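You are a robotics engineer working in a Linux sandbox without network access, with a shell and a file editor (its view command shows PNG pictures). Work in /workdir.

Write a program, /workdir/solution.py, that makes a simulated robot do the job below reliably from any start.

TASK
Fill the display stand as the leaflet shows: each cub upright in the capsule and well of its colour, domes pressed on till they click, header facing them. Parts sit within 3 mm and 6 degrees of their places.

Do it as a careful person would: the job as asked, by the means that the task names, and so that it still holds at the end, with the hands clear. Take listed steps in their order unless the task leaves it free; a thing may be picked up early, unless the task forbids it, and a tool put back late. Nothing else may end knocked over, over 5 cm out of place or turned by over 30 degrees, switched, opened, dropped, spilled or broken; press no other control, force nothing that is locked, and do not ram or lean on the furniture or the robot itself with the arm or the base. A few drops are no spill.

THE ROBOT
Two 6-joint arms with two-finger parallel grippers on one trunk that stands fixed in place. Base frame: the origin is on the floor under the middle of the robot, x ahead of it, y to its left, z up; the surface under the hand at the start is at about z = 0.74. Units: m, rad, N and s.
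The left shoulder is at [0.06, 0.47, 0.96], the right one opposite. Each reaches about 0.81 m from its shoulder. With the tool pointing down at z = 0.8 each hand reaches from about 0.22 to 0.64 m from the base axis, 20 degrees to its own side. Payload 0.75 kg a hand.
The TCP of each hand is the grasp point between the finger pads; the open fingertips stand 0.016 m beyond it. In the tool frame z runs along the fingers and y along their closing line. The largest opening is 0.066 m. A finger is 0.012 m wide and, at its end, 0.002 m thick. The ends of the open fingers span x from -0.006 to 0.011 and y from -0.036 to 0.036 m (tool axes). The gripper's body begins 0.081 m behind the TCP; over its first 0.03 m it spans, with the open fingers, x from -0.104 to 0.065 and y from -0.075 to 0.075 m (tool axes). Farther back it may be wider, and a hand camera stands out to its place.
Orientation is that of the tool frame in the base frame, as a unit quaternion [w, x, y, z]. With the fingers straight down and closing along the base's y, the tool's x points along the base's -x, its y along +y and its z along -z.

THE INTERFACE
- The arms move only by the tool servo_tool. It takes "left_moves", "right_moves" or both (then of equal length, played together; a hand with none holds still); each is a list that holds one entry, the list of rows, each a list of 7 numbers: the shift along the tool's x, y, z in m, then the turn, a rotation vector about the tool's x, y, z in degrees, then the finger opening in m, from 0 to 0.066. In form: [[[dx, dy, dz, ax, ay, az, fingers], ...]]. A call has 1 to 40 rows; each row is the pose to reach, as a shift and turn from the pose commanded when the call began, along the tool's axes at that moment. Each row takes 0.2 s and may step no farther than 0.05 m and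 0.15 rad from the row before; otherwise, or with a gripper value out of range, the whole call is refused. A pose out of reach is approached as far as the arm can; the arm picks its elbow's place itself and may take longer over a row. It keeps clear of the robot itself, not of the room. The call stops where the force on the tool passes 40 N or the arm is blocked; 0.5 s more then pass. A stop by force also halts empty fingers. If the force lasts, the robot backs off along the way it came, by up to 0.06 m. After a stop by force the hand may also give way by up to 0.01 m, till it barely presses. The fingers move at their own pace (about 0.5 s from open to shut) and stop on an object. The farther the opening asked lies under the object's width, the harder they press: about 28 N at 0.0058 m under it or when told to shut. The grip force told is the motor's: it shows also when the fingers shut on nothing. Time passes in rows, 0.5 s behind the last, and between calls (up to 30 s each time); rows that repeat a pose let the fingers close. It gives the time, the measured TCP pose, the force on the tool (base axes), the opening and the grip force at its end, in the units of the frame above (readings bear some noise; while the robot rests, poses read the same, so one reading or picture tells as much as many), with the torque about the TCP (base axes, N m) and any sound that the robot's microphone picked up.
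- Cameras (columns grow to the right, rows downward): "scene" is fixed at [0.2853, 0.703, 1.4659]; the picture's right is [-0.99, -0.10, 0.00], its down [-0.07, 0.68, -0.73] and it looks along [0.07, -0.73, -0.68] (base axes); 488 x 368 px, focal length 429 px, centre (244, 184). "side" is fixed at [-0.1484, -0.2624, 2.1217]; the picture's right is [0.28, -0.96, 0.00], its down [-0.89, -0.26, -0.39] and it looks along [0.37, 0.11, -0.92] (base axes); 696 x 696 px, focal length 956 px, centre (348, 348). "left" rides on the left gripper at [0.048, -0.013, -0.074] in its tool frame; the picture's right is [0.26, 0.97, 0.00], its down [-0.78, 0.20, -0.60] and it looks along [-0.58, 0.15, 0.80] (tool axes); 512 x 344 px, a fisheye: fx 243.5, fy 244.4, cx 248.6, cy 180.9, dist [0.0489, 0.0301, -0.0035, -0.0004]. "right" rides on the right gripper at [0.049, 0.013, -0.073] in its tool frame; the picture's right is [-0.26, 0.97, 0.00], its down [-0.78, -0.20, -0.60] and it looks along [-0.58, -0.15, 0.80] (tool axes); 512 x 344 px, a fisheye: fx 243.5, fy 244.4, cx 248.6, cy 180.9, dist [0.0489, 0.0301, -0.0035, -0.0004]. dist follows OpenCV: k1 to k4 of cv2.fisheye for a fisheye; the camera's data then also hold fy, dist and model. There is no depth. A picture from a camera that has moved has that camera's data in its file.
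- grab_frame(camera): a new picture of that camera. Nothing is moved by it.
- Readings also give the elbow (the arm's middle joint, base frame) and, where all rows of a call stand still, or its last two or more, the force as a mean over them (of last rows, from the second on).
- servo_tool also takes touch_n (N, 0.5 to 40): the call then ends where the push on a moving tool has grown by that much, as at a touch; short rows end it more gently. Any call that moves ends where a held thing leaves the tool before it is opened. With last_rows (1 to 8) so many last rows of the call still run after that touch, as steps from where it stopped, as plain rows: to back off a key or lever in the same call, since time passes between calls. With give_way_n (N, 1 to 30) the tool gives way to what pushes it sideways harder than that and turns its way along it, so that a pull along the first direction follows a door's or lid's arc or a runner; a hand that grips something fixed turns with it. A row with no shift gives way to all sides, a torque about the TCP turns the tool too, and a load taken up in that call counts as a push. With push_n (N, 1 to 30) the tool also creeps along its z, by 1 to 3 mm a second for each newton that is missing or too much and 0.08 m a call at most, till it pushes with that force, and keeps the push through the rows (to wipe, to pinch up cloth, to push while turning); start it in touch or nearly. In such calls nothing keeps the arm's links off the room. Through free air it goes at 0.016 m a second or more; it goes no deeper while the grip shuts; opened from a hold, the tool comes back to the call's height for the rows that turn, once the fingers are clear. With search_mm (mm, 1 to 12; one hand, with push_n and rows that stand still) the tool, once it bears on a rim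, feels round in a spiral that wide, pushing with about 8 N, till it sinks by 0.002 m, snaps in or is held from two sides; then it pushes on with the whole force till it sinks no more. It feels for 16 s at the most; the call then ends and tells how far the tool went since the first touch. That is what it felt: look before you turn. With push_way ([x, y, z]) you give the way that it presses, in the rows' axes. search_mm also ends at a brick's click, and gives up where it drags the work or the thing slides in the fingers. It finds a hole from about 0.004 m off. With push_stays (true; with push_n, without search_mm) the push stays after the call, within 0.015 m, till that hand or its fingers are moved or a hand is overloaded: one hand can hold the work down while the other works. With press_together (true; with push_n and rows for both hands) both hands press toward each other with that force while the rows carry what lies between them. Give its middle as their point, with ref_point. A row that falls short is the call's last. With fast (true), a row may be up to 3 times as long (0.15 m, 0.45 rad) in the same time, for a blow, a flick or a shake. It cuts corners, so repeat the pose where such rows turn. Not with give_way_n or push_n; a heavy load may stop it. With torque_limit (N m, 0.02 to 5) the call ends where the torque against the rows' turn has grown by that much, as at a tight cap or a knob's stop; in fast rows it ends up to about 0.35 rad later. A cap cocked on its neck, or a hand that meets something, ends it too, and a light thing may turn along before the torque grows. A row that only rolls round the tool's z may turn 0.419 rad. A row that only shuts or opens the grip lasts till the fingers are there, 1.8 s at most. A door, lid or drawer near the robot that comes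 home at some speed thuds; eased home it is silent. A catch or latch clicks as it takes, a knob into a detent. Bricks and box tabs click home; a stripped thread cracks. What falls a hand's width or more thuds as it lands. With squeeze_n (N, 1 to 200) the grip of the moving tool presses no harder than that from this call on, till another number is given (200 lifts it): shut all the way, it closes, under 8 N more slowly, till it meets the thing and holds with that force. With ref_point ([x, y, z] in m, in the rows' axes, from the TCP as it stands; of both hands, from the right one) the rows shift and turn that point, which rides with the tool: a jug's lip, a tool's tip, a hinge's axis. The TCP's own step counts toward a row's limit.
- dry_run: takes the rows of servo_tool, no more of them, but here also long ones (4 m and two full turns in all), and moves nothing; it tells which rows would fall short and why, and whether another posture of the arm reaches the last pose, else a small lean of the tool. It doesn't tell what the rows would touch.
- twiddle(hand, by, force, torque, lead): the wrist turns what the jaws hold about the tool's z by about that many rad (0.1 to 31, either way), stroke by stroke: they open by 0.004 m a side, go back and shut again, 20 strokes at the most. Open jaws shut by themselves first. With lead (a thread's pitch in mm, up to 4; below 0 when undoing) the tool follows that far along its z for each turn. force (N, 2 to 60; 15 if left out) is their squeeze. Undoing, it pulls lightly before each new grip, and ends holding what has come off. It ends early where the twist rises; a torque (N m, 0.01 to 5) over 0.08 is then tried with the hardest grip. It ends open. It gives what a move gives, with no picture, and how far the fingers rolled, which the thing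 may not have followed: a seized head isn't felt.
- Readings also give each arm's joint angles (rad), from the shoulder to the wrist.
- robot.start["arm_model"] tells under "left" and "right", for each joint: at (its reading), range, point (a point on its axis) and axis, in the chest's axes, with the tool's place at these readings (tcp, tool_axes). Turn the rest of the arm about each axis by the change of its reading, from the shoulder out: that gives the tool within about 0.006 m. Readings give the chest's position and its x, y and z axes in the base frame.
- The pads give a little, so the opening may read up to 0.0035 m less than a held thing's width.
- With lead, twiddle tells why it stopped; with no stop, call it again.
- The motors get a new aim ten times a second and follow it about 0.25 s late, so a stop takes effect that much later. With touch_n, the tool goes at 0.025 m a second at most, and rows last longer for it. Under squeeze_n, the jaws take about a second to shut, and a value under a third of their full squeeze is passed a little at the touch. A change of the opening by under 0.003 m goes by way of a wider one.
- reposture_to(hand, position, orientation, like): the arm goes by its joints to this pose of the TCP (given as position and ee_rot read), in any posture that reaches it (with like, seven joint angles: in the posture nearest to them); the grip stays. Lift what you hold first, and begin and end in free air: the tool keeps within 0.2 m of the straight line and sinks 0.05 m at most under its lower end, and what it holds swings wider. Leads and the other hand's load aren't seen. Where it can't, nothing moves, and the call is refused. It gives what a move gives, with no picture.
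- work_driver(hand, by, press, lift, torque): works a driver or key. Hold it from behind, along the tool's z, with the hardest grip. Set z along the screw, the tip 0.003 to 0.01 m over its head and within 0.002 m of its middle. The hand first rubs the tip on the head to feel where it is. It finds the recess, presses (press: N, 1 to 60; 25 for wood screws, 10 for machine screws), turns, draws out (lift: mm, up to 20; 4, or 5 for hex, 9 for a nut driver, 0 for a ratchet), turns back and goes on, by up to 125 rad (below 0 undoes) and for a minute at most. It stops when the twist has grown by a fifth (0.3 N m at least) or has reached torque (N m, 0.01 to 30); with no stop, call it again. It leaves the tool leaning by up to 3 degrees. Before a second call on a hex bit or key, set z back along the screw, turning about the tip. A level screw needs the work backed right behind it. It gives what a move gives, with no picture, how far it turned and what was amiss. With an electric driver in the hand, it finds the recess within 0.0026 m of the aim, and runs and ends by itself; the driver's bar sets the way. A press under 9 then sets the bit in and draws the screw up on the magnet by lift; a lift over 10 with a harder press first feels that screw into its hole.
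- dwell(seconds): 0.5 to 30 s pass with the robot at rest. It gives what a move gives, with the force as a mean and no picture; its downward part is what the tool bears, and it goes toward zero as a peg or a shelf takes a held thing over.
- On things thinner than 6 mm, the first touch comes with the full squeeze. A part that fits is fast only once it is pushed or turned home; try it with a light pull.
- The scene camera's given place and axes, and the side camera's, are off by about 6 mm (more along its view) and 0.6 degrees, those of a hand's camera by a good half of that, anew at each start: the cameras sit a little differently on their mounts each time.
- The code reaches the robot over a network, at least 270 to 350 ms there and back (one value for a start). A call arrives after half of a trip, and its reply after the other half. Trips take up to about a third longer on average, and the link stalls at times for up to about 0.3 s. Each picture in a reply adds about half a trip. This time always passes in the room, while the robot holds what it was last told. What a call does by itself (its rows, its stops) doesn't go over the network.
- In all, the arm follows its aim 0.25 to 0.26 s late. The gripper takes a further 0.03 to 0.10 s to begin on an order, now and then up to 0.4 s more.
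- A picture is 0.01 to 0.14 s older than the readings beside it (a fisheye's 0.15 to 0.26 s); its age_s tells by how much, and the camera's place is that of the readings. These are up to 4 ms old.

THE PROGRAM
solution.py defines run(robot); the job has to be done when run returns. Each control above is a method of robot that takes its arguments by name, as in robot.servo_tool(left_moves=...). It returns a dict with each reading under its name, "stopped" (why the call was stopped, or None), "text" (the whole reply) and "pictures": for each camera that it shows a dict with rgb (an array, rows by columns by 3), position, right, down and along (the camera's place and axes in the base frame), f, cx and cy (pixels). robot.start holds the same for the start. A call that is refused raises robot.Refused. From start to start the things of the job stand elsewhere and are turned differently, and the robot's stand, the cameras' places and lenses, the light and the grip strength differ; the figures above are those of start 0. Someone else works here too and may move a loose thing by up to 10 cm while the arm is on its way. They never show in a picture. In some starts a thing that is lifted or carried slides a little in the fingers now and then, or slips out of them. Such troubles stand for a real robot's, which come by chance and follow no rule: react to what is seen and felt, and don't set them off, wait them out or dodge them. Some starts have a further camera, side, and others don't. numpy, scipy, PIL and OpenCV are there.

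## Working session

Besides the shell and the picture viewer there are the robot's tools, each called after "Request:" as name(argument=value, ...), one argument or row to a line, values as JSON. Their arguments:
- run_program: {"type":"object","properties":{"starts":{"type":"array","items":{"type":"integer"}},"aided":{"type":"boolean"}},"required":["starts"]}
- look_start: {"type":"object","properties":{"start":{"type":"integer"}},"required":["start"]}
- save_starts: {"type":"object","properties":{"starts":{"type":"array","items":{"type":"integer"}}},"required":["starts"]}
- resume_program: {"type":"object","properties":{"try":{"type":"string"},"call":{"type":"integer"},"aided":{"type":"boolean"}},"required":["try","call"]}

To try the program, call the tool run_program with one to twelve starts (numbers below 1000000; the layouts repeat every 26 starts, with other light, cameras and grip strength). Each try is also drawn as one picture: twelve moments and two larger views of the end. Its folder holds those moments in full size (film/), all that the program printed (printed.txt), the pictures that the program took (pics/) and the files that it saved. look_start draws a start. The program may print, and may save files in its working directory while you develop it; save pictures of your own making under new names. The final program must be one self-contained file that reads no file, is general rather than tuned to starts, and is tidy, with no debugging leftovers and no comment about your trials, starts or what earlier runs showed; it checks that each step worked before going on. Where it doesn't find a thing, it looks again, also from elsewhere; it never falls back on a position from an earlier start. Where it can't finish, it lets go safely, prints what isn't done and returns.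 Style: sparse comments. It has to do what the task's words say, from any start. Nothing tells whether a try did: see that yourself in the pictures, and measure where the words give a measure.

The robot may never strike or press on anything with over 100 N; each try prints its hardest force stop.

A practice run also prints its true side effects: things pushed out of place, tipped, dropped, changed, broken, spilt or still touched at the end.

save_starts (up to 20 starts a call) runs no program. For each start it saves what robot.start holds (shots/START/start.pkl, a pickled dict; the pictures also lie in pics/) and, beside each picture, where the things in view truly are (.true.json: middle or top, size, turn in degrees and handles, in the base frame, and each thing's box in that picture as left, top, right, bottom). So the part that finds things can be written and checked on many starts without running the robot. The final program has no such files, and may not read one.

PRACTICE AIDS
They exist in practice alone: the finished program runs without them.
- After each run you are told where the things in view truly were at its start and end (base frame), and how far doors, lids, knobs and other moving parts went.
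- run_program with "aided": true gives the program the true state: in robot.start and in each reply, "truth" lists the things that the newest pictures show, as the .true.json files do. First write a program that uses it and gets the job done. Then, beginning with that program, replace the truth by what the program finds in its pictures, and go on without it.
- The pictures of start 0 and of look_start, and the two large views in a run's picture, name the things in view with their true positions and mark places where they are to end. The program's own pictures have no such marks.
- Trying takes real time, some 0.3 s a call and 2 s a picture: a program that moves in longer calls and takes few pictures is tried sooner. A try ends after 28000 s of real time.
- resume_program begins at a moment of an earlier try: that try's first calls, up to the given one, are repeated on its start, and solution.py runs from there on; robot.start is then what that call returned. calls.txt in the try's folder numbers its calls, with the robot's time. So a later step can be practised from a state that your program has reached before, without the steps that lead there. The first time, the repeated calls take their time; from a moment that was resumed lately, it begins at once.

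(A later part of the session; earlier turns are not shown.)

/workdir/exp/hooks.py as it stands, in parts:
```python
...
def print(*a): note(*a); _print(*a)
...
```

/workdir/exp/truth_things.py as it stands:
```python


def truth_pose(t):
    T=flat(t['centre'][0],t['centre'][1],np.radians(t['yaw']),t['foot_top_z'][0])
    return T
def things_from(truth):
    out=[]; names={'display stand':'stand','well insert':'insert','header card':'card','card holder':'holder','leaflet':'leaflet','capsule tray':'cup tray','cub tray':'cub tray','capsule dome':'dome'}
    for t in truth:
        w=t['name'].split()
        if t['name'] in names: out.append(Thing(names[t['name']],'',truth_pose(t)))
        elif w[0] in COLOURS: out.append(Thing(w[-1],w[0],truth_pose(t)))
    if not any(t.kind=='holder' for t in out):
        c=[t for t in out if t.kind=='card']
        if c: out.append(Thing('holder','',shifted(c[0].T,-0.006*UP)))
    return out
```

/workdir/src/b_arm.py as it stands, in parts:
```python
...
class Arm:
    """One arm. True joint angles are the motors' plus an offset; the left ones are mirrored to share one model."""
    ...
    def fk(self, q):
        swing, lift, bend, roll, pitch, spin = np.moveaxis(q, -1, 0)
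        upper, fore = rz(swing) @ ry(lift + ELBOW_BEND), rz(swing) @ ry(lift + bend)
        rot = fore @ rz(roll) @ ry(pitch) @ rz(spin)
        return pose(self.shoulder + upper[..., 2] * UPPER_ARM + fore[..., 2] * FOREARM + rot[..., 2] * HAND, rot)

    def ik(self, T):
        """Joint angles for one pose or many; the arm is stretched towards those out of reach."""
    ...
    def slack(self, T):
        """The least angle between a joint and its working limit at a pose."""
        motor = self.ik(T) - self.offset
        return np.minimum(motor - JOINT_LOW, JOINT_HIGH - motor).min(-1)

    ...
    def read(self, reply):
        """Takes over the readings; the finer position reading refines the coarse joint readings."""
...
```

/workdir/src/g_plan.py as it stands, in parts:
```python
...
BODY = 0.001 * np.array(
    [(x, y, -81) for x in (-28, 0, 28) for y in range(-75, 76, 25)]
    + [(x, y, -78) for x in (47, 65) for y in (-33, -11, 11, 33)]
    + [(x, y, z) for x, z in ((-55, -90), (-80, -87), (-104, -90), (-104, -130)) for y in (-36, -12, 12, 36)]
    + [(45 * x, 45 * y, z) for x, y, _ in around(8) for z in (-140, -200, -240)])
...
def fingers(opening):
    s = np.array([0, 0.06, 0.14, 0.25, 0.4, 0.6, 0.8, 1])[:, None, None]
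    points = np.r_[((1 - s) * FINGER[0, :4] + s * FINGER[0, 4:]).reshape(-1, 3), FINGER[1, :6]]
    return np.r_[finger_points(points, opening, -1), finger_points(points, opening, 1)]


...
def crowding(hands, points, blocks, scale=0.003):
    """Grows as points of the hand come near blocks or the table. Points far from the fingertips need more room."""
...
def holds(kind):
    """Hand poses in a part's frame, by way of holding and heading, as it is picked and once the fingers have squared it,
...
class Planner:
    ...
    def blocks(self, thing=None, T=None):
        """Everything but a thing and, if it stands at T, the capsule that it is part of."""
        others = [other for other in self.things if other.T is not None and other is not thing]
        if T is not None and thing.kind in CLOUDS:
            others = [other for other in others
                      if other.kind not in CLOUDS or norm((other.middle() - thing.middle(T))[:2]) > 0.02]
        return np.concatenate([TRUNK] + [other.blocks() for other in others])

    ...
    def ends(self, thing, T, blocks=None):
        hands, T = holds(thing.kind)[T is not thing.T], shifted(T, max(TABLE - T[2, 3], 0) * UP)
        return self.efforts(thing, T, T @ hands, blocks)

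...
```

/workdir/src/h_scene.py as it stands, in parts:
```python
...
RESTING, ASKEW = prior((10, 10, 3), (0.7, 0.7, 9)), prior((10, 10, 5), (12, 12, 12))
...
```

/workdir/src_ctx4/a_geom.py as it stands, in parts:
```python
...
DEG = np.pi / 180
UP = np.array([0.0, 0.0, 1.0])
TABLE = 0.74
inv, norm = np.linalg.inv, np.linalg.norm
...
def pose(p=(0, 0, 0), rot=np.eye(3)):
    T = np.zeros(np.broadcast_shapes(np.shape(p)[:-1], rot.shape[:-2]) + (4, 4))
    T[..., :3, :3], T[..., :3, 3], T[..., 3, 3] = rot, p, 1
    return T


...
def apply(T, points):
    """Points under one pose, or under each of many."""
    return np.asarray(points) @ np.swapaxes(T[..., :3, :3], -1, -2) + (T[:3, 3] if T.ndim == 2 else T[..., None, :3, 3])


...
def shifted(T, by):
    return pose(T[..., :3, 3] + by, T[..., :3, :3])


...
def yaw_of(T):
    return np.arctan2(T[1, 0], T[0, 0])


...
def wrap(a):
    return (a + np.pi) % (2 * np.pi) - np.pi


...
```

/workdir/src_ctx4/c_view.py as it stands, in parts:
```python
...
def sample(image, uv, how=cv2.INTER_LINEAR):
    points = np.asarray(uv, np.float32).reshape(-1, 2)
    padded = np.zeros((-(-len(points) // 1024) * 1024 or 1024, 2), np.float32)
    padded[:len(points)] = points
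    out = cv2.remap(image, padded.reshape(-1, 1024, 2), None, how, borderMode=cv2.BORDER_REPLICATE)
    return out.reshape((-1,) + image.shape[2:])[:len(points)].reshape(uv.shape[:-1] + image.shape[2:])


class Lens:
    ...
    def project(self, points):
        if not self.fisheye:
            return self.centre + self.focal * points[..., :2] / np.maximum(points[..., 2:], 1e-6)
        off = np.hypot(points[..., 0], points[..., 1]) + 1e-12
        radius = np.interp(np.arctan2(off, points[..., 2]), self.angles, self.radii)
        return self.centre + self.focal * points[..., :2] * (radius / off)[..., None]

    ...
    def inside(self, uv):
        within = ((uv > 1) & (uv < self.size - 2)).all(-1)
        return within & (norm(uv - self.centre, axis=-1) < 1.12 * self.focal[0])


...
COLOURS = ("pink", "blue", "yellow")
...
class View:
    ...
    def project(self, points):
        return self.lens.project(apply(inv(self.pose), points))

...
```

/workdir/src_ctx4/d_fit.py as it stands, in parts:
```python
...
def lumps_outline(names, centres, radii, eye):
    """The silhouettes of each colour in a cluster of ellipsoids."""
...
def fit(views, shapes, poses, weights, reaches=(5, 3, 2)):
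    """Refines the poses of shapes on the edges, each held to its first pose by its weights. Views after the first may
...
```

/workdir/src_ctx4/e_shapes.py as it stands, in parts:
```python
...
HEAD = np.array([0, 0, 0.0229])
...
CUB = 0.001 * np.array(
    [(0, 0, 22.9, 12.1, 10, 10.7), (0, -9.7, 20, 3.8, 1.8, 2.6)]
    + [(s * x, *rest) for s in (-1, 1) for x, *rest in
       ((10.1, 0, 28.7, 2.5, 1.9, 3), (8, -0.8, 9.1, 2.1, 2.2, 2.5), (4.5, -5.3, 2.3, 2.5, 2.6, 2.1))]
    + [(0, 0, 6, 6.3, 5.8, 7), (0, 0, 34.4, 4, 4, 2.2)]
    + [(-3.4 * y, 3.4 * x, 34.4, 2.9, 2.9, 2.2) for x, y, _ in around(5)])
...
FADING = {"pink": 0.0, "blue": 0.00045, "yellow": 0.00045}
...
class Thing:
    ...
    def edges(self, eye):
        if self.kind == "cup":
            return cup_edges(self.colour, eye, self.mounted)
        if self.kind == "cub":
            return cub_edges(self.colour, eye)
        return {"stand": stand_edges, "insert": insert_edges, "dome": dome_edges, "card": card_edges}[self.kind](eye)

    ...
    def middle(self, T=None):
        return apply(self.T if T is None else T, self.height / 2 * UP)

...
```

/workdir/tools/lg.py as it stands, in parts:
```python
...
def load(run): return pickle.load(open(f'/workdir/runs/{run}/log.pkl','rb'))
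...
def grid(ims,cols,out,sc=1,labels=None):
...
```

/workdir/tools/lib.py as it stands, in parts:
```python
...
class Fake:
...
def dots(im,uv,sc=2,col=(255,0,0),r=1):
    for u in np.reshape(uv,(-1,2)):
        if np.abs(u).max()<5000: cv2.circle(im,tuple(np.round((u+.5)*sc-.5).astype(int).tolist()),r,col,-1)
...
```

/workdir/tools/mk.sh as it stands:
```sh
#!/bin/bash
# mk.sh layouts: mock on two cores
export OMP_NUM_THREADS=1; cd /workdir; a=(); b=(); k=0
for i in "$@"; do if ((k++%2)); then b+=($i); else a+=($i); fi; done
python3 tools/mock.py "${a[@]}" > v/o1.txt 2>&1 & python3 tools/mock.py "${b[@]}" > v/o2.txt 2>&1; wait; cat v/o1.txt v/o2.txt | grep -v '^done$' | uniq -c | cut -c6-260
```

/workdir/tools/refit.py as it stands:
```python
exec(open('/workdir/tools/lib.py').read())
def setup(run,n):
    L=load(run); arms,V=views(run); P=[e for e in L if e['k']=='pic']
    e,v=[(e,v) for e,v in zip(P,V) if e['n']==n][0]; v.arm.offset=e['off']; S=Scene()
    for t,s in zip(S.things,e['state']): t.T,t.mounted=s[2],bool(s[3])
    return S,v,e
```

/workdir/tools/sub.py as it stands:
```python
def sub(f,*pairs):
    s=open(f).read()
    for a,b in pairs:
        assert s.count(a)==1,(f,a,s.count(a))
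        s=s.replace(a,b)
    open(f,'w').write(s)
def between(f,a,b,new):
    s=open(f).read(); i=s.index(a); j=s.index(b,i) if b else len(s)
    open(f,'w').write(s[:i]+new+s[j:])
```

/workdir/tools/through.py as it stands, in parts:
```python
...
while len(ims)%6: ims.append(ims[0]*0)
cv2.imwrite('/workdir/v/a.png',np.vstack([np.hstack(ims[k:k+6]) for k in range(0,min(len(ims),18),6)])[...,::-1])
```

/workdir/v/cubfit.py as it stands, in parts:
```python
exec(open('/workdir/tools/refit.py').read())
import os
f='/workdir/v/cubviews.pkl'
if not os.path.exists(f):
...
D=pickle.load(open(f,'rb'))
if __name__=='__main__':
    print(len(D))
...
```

```bash
cd /workdir && export OMP_NUM_THREADS=1 && cat > v/cubfit2.py <<'E'
exec(open('/workdir/tools/refit.py').read())
D=pickle.load(open('/workdir/v/cubviews.pkl','rb'))
class V2(View):
    def __init__(s,d): s.lens,s.arm,s.given,s.rgb=d['lens'],None,d['pose'],d['rgb'].astype(np.float32); s.fingers=d['fingers']
    def clear(s,uv): return s.lens.inside(uv)&(sample(s.fingers,uv)<128)
def get(run,n): return [d for d in D if d['run']==run and d['n']==n][0]
def overlay(d,T,h=55,sc=3.4):
    v=V2(d); c=Thing('cub',d['col'],T); cc=v.project(c.middle(T))
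    im=cv2.resize(cv2.getRectSubPix(np.clip(v.rgb*170,0,255).astype(np.uint8),(2*h,2*h),tuple(cc.tolist())),None,fx=sc,fy=sc,interpolation=cv2.INTER_CUBIC)
    for ed in c.edges(apply(inv(T),v.pose[:3,3])): dots(im,v.project(apply(T,ed.points))-cc+h-.5,sc,r=1,col=(0,255,0))
    return im
if __name__=='__main__':
    sel=[('028_start0',336),('027_start22',660),('027_start22',644),('027_start22',642),('028_start9',200),('028_start9',202),('027_start22',636),('028_start9',192),('027_start22',634),('027_start8',263),('027_start23',325),('027_start16',373)]
    grid([overlay(get(*s),get(*s)['T']) for s in sel],4,'/workdir/v/a.png',1,['%s %d'%s for s in sel])
E
python v/cubfit2.py
```

```text
(no output)
```

View /workdir/v/a.png

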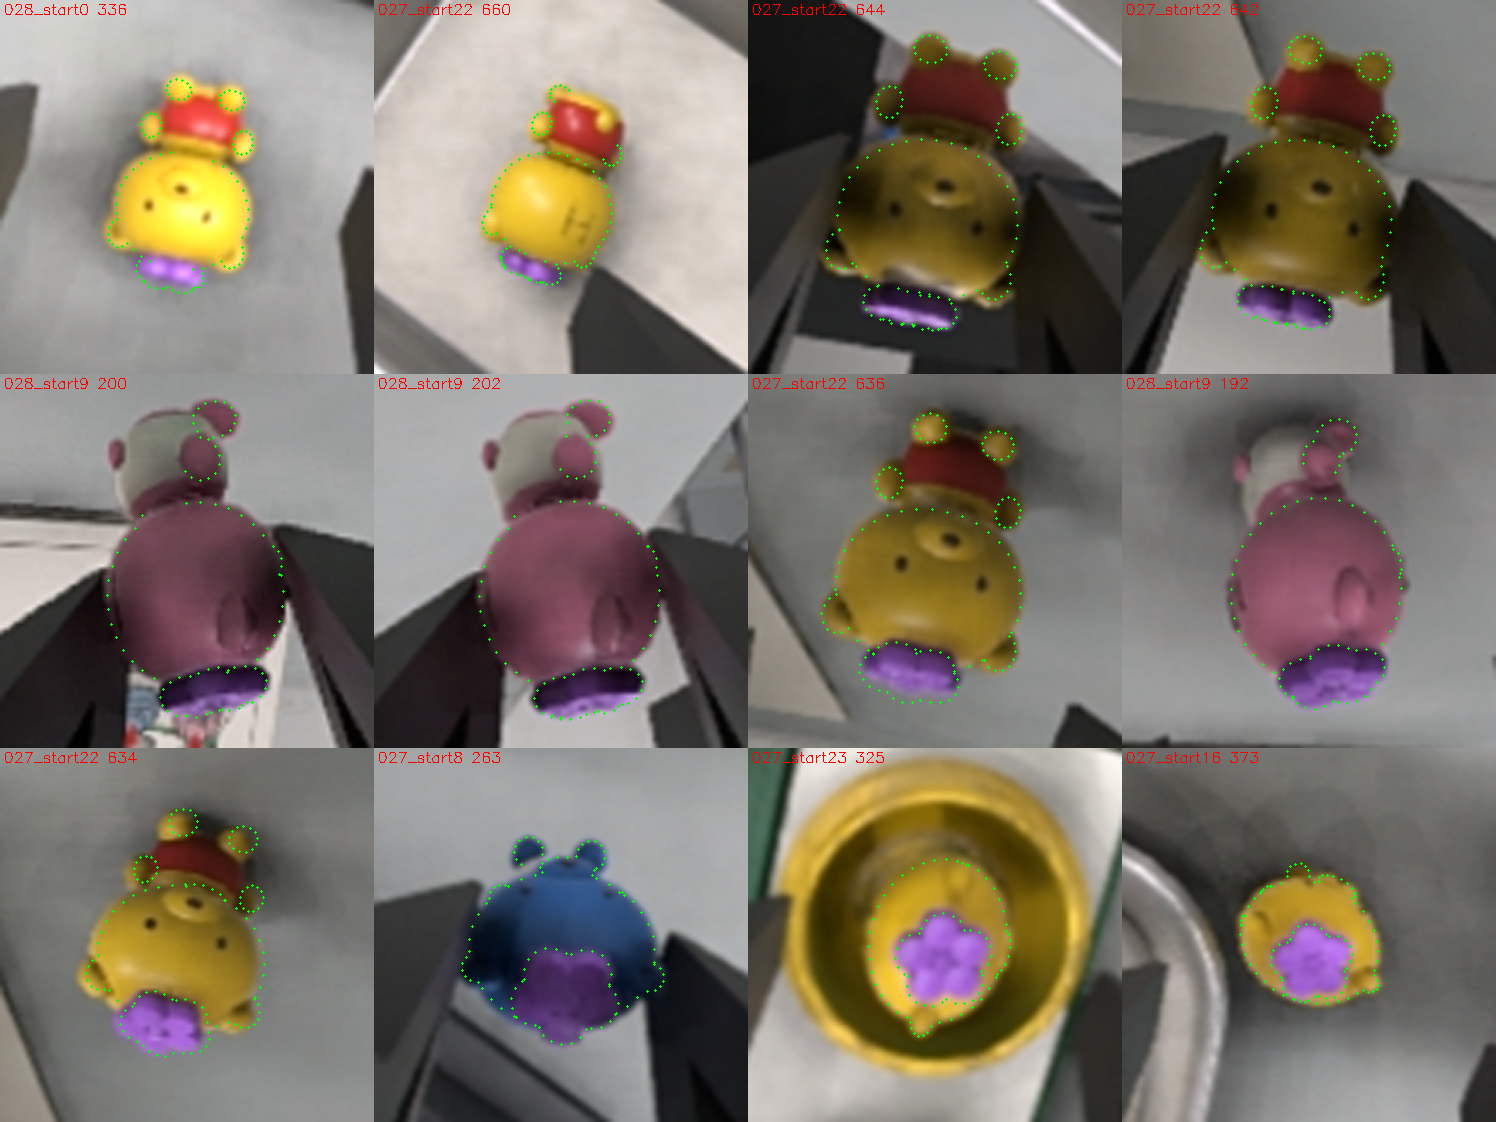

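```bash
cd /workdir && export OMP_NUM_THREADS=1 && cat > v/cubfit3.py <<'E'
__name__='x'
exec(open('/workdir/v/cubfit2.py').read())
names=lambda c:np.array([c]*8+[""]+["purple"]*6)
def shape(col,fb,ff,dz):
    n=names(col); C=CUB[:,:3]+dz*(n=='purple')[:,None]*UP; R=CUB[:,3:]-(fb*(n==col)+ff*(n=='purple'))[:,None]
    return lambda eye:lumps_outline(n,C,R,eye)
for col in COLOURS:
    S=[d for d in D if d['col']==col and d['share']>.48 and abs(wrap(yaw_of(d['T'])-d['t']['yaw']*DEG))<.3]
    S=sorted(S,key=lambda d:d['el']); S=S[:10]+S[10::3]; Vs=[V2(d) for d in S]
    def ev(p):
        R=[fit([v],[shape(col,*np.array(p)/1000)],[d['T']],[ASKEW if d['t']['tilt']>1 or d['held'] else RESTING],(3,2))[0] for v,d in zip(Vs,S)]
        ye=np.array([wrap(yaw_of(r[0])-d['t']['yaw']*DEG)/DEG for r,d in zip(R,S)]); sh=np.array([r[1] for r in R]); dz=np.array([r[0][2,3]-d['T'][2,3] for r,d in zip(R,S)])*1000
        return sh.mean(),sh[:10].mean(),np.sqrt((ye**2).mean()),dz.mean()
    f0=FADING[col]*1000
    for p in [(f0,0,0),(f0+.2,0,0),(f0-.2,0,0),(f0,.2,0),(f0,.4,0),(f0,-.2,0),(f0,.2,-.4),(f0-.2,.2,0),(f0-.2,.4,0)]: print(col,len(S),np.round(p,2),np.round(ev(p),3))
E
python v/cubfit3.py
```

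```text
pink 30 [0. 0. 0.] [0.885 0.821 1.254 0.042]
pink 30 [0.2 0.  0. ] [0.892 0.802 1.443 1.442]
pink 30 [-0.2  0.   0. ] [ 0.842  0.794  1.049 -1.522]
pink 30 [0.  0.2 0. ] [0.787 0.739 1.424 0.423]
pink 30 [0.  0.4 0. ] [0.671 0.631 0.943 0.074]
pink 30 [ 0.  -0.2  0. ] [ 0.891  0.804  1.806 -0.856]
pink 30 [ 0.   0.2 -0.4] [0.774 0.724 1.075 0.464]
pink 30 [-0.2  0.2  0. ] [ 0.729  0.691  1.059 -1.587]
pink 30 [-0.2  0.4  0. ] [ 0.636  0.605  0.985 -1.837]
blue 24 [0.45 0.   0.  ] [0.758 0.752 0.73  0.127]
blue 24 [0.65 0.   0.  ] [0.684 0.68  0.676 2.232]
blue 24 [0.25 0.   0.  ] [ 0.83   0.818  0.592 -1.839]
blue 24 [0.45 0.2  0.  ] [0.868 0.848 0.666 0.459]
blue 24 [0.45 0.4  0.  ] [0.88  0.845 0.683 1.359]
blue 24 [ 0.45 -0.2   0.  ] [0.655 0.643 0.659 0.243]
blue 24 [ 0.45  0.2  -0.4 ] [0.875 0.853 0.626 0.581]
blue 24 [0.25 0.2  0.  ] [ 0.901  0.874  0.588 -1.177]
blue 24 [0.25 0.4  0.  ] [ 0.857  0.823  0.644 -0.361]
yellow 26 [0.45 0.   0.  ] [0.667 0.633 3.147 0.115]
yellow 26 [0.65 0.   0.  ] [0.62  0.581 2.521 1.792]
yellow 26 [0.25 0.   0.  ] [ 0.719  0.681  1.981 -1.522]
yellow 26 [0.45 0.2  0.  ] [0.74  0.666 1.697 0.137]
yellow 26 [0.45 0.4  0.  ] [0.789 0.66  1.247 0.444]
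yellow 26 [ 0.45 -0.2   0.  ] [0.613 0.59  3.314 0.275]
yellow 26 [ 0.45  0.2  -0.4 ] [0.761 0.689 1.731 0.194]
yellow 26 [0.25 0.2  0.  ] [ 0.796  0.704  1.37  -1.418]
yellow 26 [0.25 0.4  0.  ] [ 0.801  0.694  1.36  -0.951]
```

```bash
cd /workdir && export OMP_NUM_THREADS=1 && python - <<'E'
exec(open('/workdir/tools/refit.py').read())
S,v,e=setup('028_start0',336); L=load('028_start0'); c=S.cubs[2]
g=max([g for g in L if g['k']=='fit' and g['n']==336],key=lambda g:g['share']); c.T=g['T']; print(c.T, apply(c.T,HEAD))
arms=[Arm(Fake(L[0]['start']),h) for h in('left','right')]; P=Planner(arms,S.things)
H=shifted(c.T,max(TABLE-c.T[2,3],0)*UP)@holds('cub')[0]; bl=P.blocks(c,c.T)
cost=P.ends(c,c.T,bl)
for w in range(H.shape[0]):
    h=cost[0,w].argmin(); T=H[w,h]
    print(w,-45+7.5*w,h*10,'cost %.0f'%cost[0,w,h],'down %.2f roll %.2f'%(T[2,2],T[2,1]),'fing %.1f'%crowding(T[None],fingers(.04),bl)[0],'low %.1f'%(1000*(apply(T,fingers(.04))[:,2].min()-TABLE)),'body %.1f'%crowding(T[None],BODY,bl)[0],'slack %.2f'%arms[0].slack(T))
for w in(13,14):
  for h in(8,9,10,26,27,28):
    T=H[w,h]; print(w,-45+7.5*w,h*10,'cost %.0f'%cost[0,w,h],'down %.2f roll %.2f'%(T[2,2],T[2,1]),'fing %.1f'%crowding(T[None],fingers(.04),bl)[0],'low %.1f'%(1000*(apply(T,fingers(.04))[:,2].min()-TABLE)),'body %.1f'%crowding(T[None],BODY,bl)[0],'slack %.2f'%arms[0].slack(T),arms[0].ik(T))
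E
```

```text
[[ 0.192  0.172 -0.966  0.387]
 [ 0.979  0.035  0.201  0.318]
 [ 0.069 -0.984 -0.162  0.755]
 [ 0.     0.     0.     1.   ]] [0.365 0.323 0.752]
0 -45.0 210 cost 937 down -0.19 roll 0.89 fing 113723.4 low -31.5 body 339989.0 slack 0.23
1 -37.5 210 cost 939 down -0.13 roll 0.89 fing 114132.1 low -35.5 body 341208.4 slack 0.19
2 -30.0 220 cost 933 down -0.15 roll 0.80 fing 113924.4 low -33.6 body 341156.9 slack 0.04
3 -22.5 220 cost 939 down -0.07 roll 0.80 fing 114456.9 low -38.9 body 341952.9 slack -0.07
4 -15.0 260 cost 952 down -0.09 roll 0.24 fing 112671.3 low -21.1 body 373561.8 slack -0.47
5 -7.5 270 cost 955 down 0.03 roll 0.07 fing 112714.8 low -21.5 body 453036.5 slack -0.52
6 0.0 270 cost 958 down 0.16 roll 0.07 fing 113481.8 low -29.2 body 455685.2 slack -0.49
7 7.5 90 cost 955 down 0.03 roll -0.07 fing 113050.8 low -24.7 body 458187.3 slack -0.52
8 15.0 80 cost 952 down -0.09 roll -0.24 fing 113059.1 low -24.8 body 398499.7 slack -0.47
9 22.5 40 cost 939 down -0.07 roll -0.80 fing 115025.0 low -44.5 body 343887.6 slack -0.08
10 30.0 40 cost 933 down -0.15 roll -0.80 fing 114472.9 low -38.9 body 342929.0 slack 0.03
11 37.5 30 cost 939 down -0.13 roll -0.89 fing 114609.3 low -40.3 body 341684.8 slack 0.17
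12 45.0 30 cost 937 down -0.19 roll -0.89 fing 114177.5 low -36.0 body 340503.7 slack 0.22
13 52.5 30 cost 935 down -0.24 roll -0.89 fing 113754.2 low -31.8 body 339051.9 slack 0.26
14 60.0 30 cost 935 down -0.29 roll -0.89 fing 113356.4 low -27.8 body 265148.5 slack 0.29
13 52.5 80 cost 943 down -0.66 roll -0.24 fing 134.9 low -2.5 body 223152.9 slack -0.36 [-0.821  0.54   2.584  2.255  0.837  0.342]
13 52.5 90 cost 950 down -0.68 roll -0.07 fing 0.5 low 1.0 body 156128.5 slack -0.67 [-0.705  0.518  2.641  2.575  0.835  0.081]
13 52.5 100 cost 961 down -0.68 roll 0.10 fing 1.0 low 0.3 body 131921.7 slack -1.01 [-0.567  0.523  2.68   2.905  0.882 -0.161]
13 52.5 260 cost 994 down 0.86 roll 0.24 fing 117223.8 low -66.6 body 134326.2 slack -0.93 [-0.393  1.684  1.673 -2.83   2.812 -2.53 ]
13 52.5 270 cost 993 down 0.88 roll 0.07 fing 116587.5 low -60.3 body 134764.8 slack -0.95 [-0.511  1.693  1.635  2.848  2.827 -3.11 ]
13 52.5 280 cost 985 down 0.88 roll -0.10 fing 116733.1 low -61.7 body 134698.1 slack -0.66 [-0.622  1.686  1.61   2.339  2.76   2.692]
14 60.0 80 cost 939 down -0.75 roll -0.24 fing 250.0 low -3.4 body 2256.2 slack -0.20 [-0.782  0.464  2.538  2.102  0.646  0.55 ]
14 60.0 90 cost 948 down -0.77 roll -0.07 fing 1.2 low 0.1 body 626.6 slack -0.60 [-0.663  0.432  2.597  2.504  0.596  0.214]
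14 60.0 100 cost 962 down -0.77 roll 0.10 fing 2.5 low -0.6 body 184.4 slack -1.05 [-0.525  0.429  2.637  2.946  0.619 -0.139]
14 60.0 260 cost 990 down 0.91 roll 0.24 fing 117191.7 low -66.1 body 135204.7 slack -0.73 [-0.361  1.705  1.565 -2.625  2.83  -2.375]
14 60.0 270 cost 999 down 0.93 roll 0.07 fing 116510.9 low -59.5 body 135524.8 slack -1.10 [-0.478  1.718  1.523  3.001  2.873 -2.987]
14 60.0 280 cost 988 down 0.93 roll -0.10 fing 116656.3 low -60.9 body 135453.6 slack -0.72 [-0.589  1.713  1.495  2.388  2.819  2.729]
```

```bash
cd /workdir && export OMP_NUM_THREADS=1 && head -3 tools/depth.py tools/cubs.py tools/map.py tools/rises.py tools/sub.py | cut -c1-220; python tools/cubs.py cub 028 2>&1 | cut -c1-170 | head -40; python - <<'E'
exec(open('/workdir/tools/lib.py').read())
for d in sorted(glob.glob('/workdir/runs/028*')):
    run=d.split('/')[-1]; L=load(run); C={e['n']:e for e in L if e['k']=='call'}; Sd={e['n']:e for e in L if e['k']=='send'}; A={h:Arm(Fake(L[0]['start']),h) for h in('left','right')}
    for n,e in C.items():
        if e['opt'].get('squeeze_n')==1.5 and 'put_in' in e['who']:
            h=Sd[n]['h']; g=lambda k:C[k]['o'][h+'_finger_gap']*1000; p=lambda k:A[h].fk(Sd[k]['q'])[:3,3]*1000
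            print(run,n,'gaps %.1f %.1f %.1f'%(g(n),g(n+1),g(n+2)),'moves',np.round(p(n+1)-p(n),1),np.round(p(n+2)-p(n+1),1))
E
```

```text
==> tools/depth.py <==
# depth.py RUNS: true depth of the fingertips under the cub's head centre while it is put in, and what the release did
exec(open('/workdir/tools/lib.py').read())
for d in sorted(sum([glob.glob('/workdir/runs/'+a+'*/log.pkl') for a in sys.argv[1:]],[])):

==> tools/cubs.py <==
# cubs.py RUNS: each cub or dome release: how it was held, and what the cub did
exec(open('/workdir/tools/lib.py').read())
for d in sorted(sum([glob.glob('/workdir/runs/'+a+'*') for a in sys.argv[2:]],[])):

==> tools/map.py <==
# map.py layouts: top view of true layout
exec(open('/workdir/tools/lib.py').read())
exec(open('/workdir/exp/truth_things.py').read())

==> tools/rises.py <==
# rises.py kind RUNS: how the hand moved (along x, closing line, up; mm) at each call from the last look to the rise
exec(open('/workdir/tools/lib.py').read())
for d in sorted(sum([glob.glob('/workdir/runs/'+a+'*/log.pkl') for a in sys.argv[2:]],[])):

==> tools/sub.py <==
def sub(f,*pairs):
    s=open(f).read()
    for a,b in pairs:
028_start0 207 gaps 24.8 31.2 31.2 moves [ 0.7 -0.9  1. ] [ 2.7 -2.3 18.8]
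028_start0 290 gaps 20.5 26.1 26.1 moves [-0.2  0.  -3. ] [ 0.9  0.9 13.5]
028_start0 325 gaps 19.7 25.3 25.3 moves [0.3 0.6 0.1] [ 0.2  0.6 14. ]
028_start20 229 gaps 20.8 26.2 26.2 moves [-0.7  0.4 -0.1] [-2.3  1.7 12. ]
028_start20 258 gaps 20.6 27.7 27.3 moves [ 0.4  0.1 -0.1] [-1.3 -0.4 16.8]
028_start20 307 gaps 19.1 25.4 25.4 moves [0.7 1.  1. ] [-0.9 -0.  13.8]
028_start22 258 gaps 24.2 30.0 30.0 moves [0.7 0.1 2.8] [ 1.4 -2.7 17.1]
028_start22 304 gaps 24.1 30.3 30.3 moves [-1.2 -1.3  0.4] [ 1.1  0.8 15.3]
028_start25 222 gaps 23.6 27.2 28.6 moves [-0.  -0.7  1.2] [ 1.5 -1.1 12.5]
028_start7 190 gaps 20.6 26.3 26.3 moves [ 0.6  0.3 -0.1] [ 0.  -0.3 14.4]
028_start7 254 gaps 20.6 26.4 26.5 moves [ 0.2 -0.1  0.3] [ 0.4  0.2 15.4]
028_start7 307 gaps 17.5 23.7 23.7 moves [0.6 0.9 0.5] [ 0.6  0.3 15.5]
028_start9 236 gaps 20.5 26.7 26.7 moves [ 1.5 -0.3  1.1] [ 1.  -1.1 15. ]
028_start9 309 gaps 21.3 26.7 27.1 moves [-0.3  0.7 -0.1] [-2.3  1.1 11.1]
028_start9 371 gaps 20.4 25.6 25.6 moves [-0.1  0.2  0.2] [-0.5  0.1 15. ]
```

```bash
cd /workdir && export OMP_NUM_THREADS=1 && python tools/map.py 17 8 0 22 && WHY=1 tools/mk.sh 17
```

```text
 1   pink cub at [0.734 0.187 0.758] pick 570 place 0 | lean -45 slack -0.07 strain 5 fing 191 body 374 holder 46 card 68
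 1   card at [0.663 0.146 0.801] pick 0 place 0 | lean -40 slack -0.00 strain 2 fing 0 body 0 holder -24 cub tray 138
 1 17 n 409 slack -0.08 pcubL579 bcubL4 ycubL4 carL18 legs 14 77s -45/20 -22/0 -22/0 -22/0 -30/0 -30/0
```

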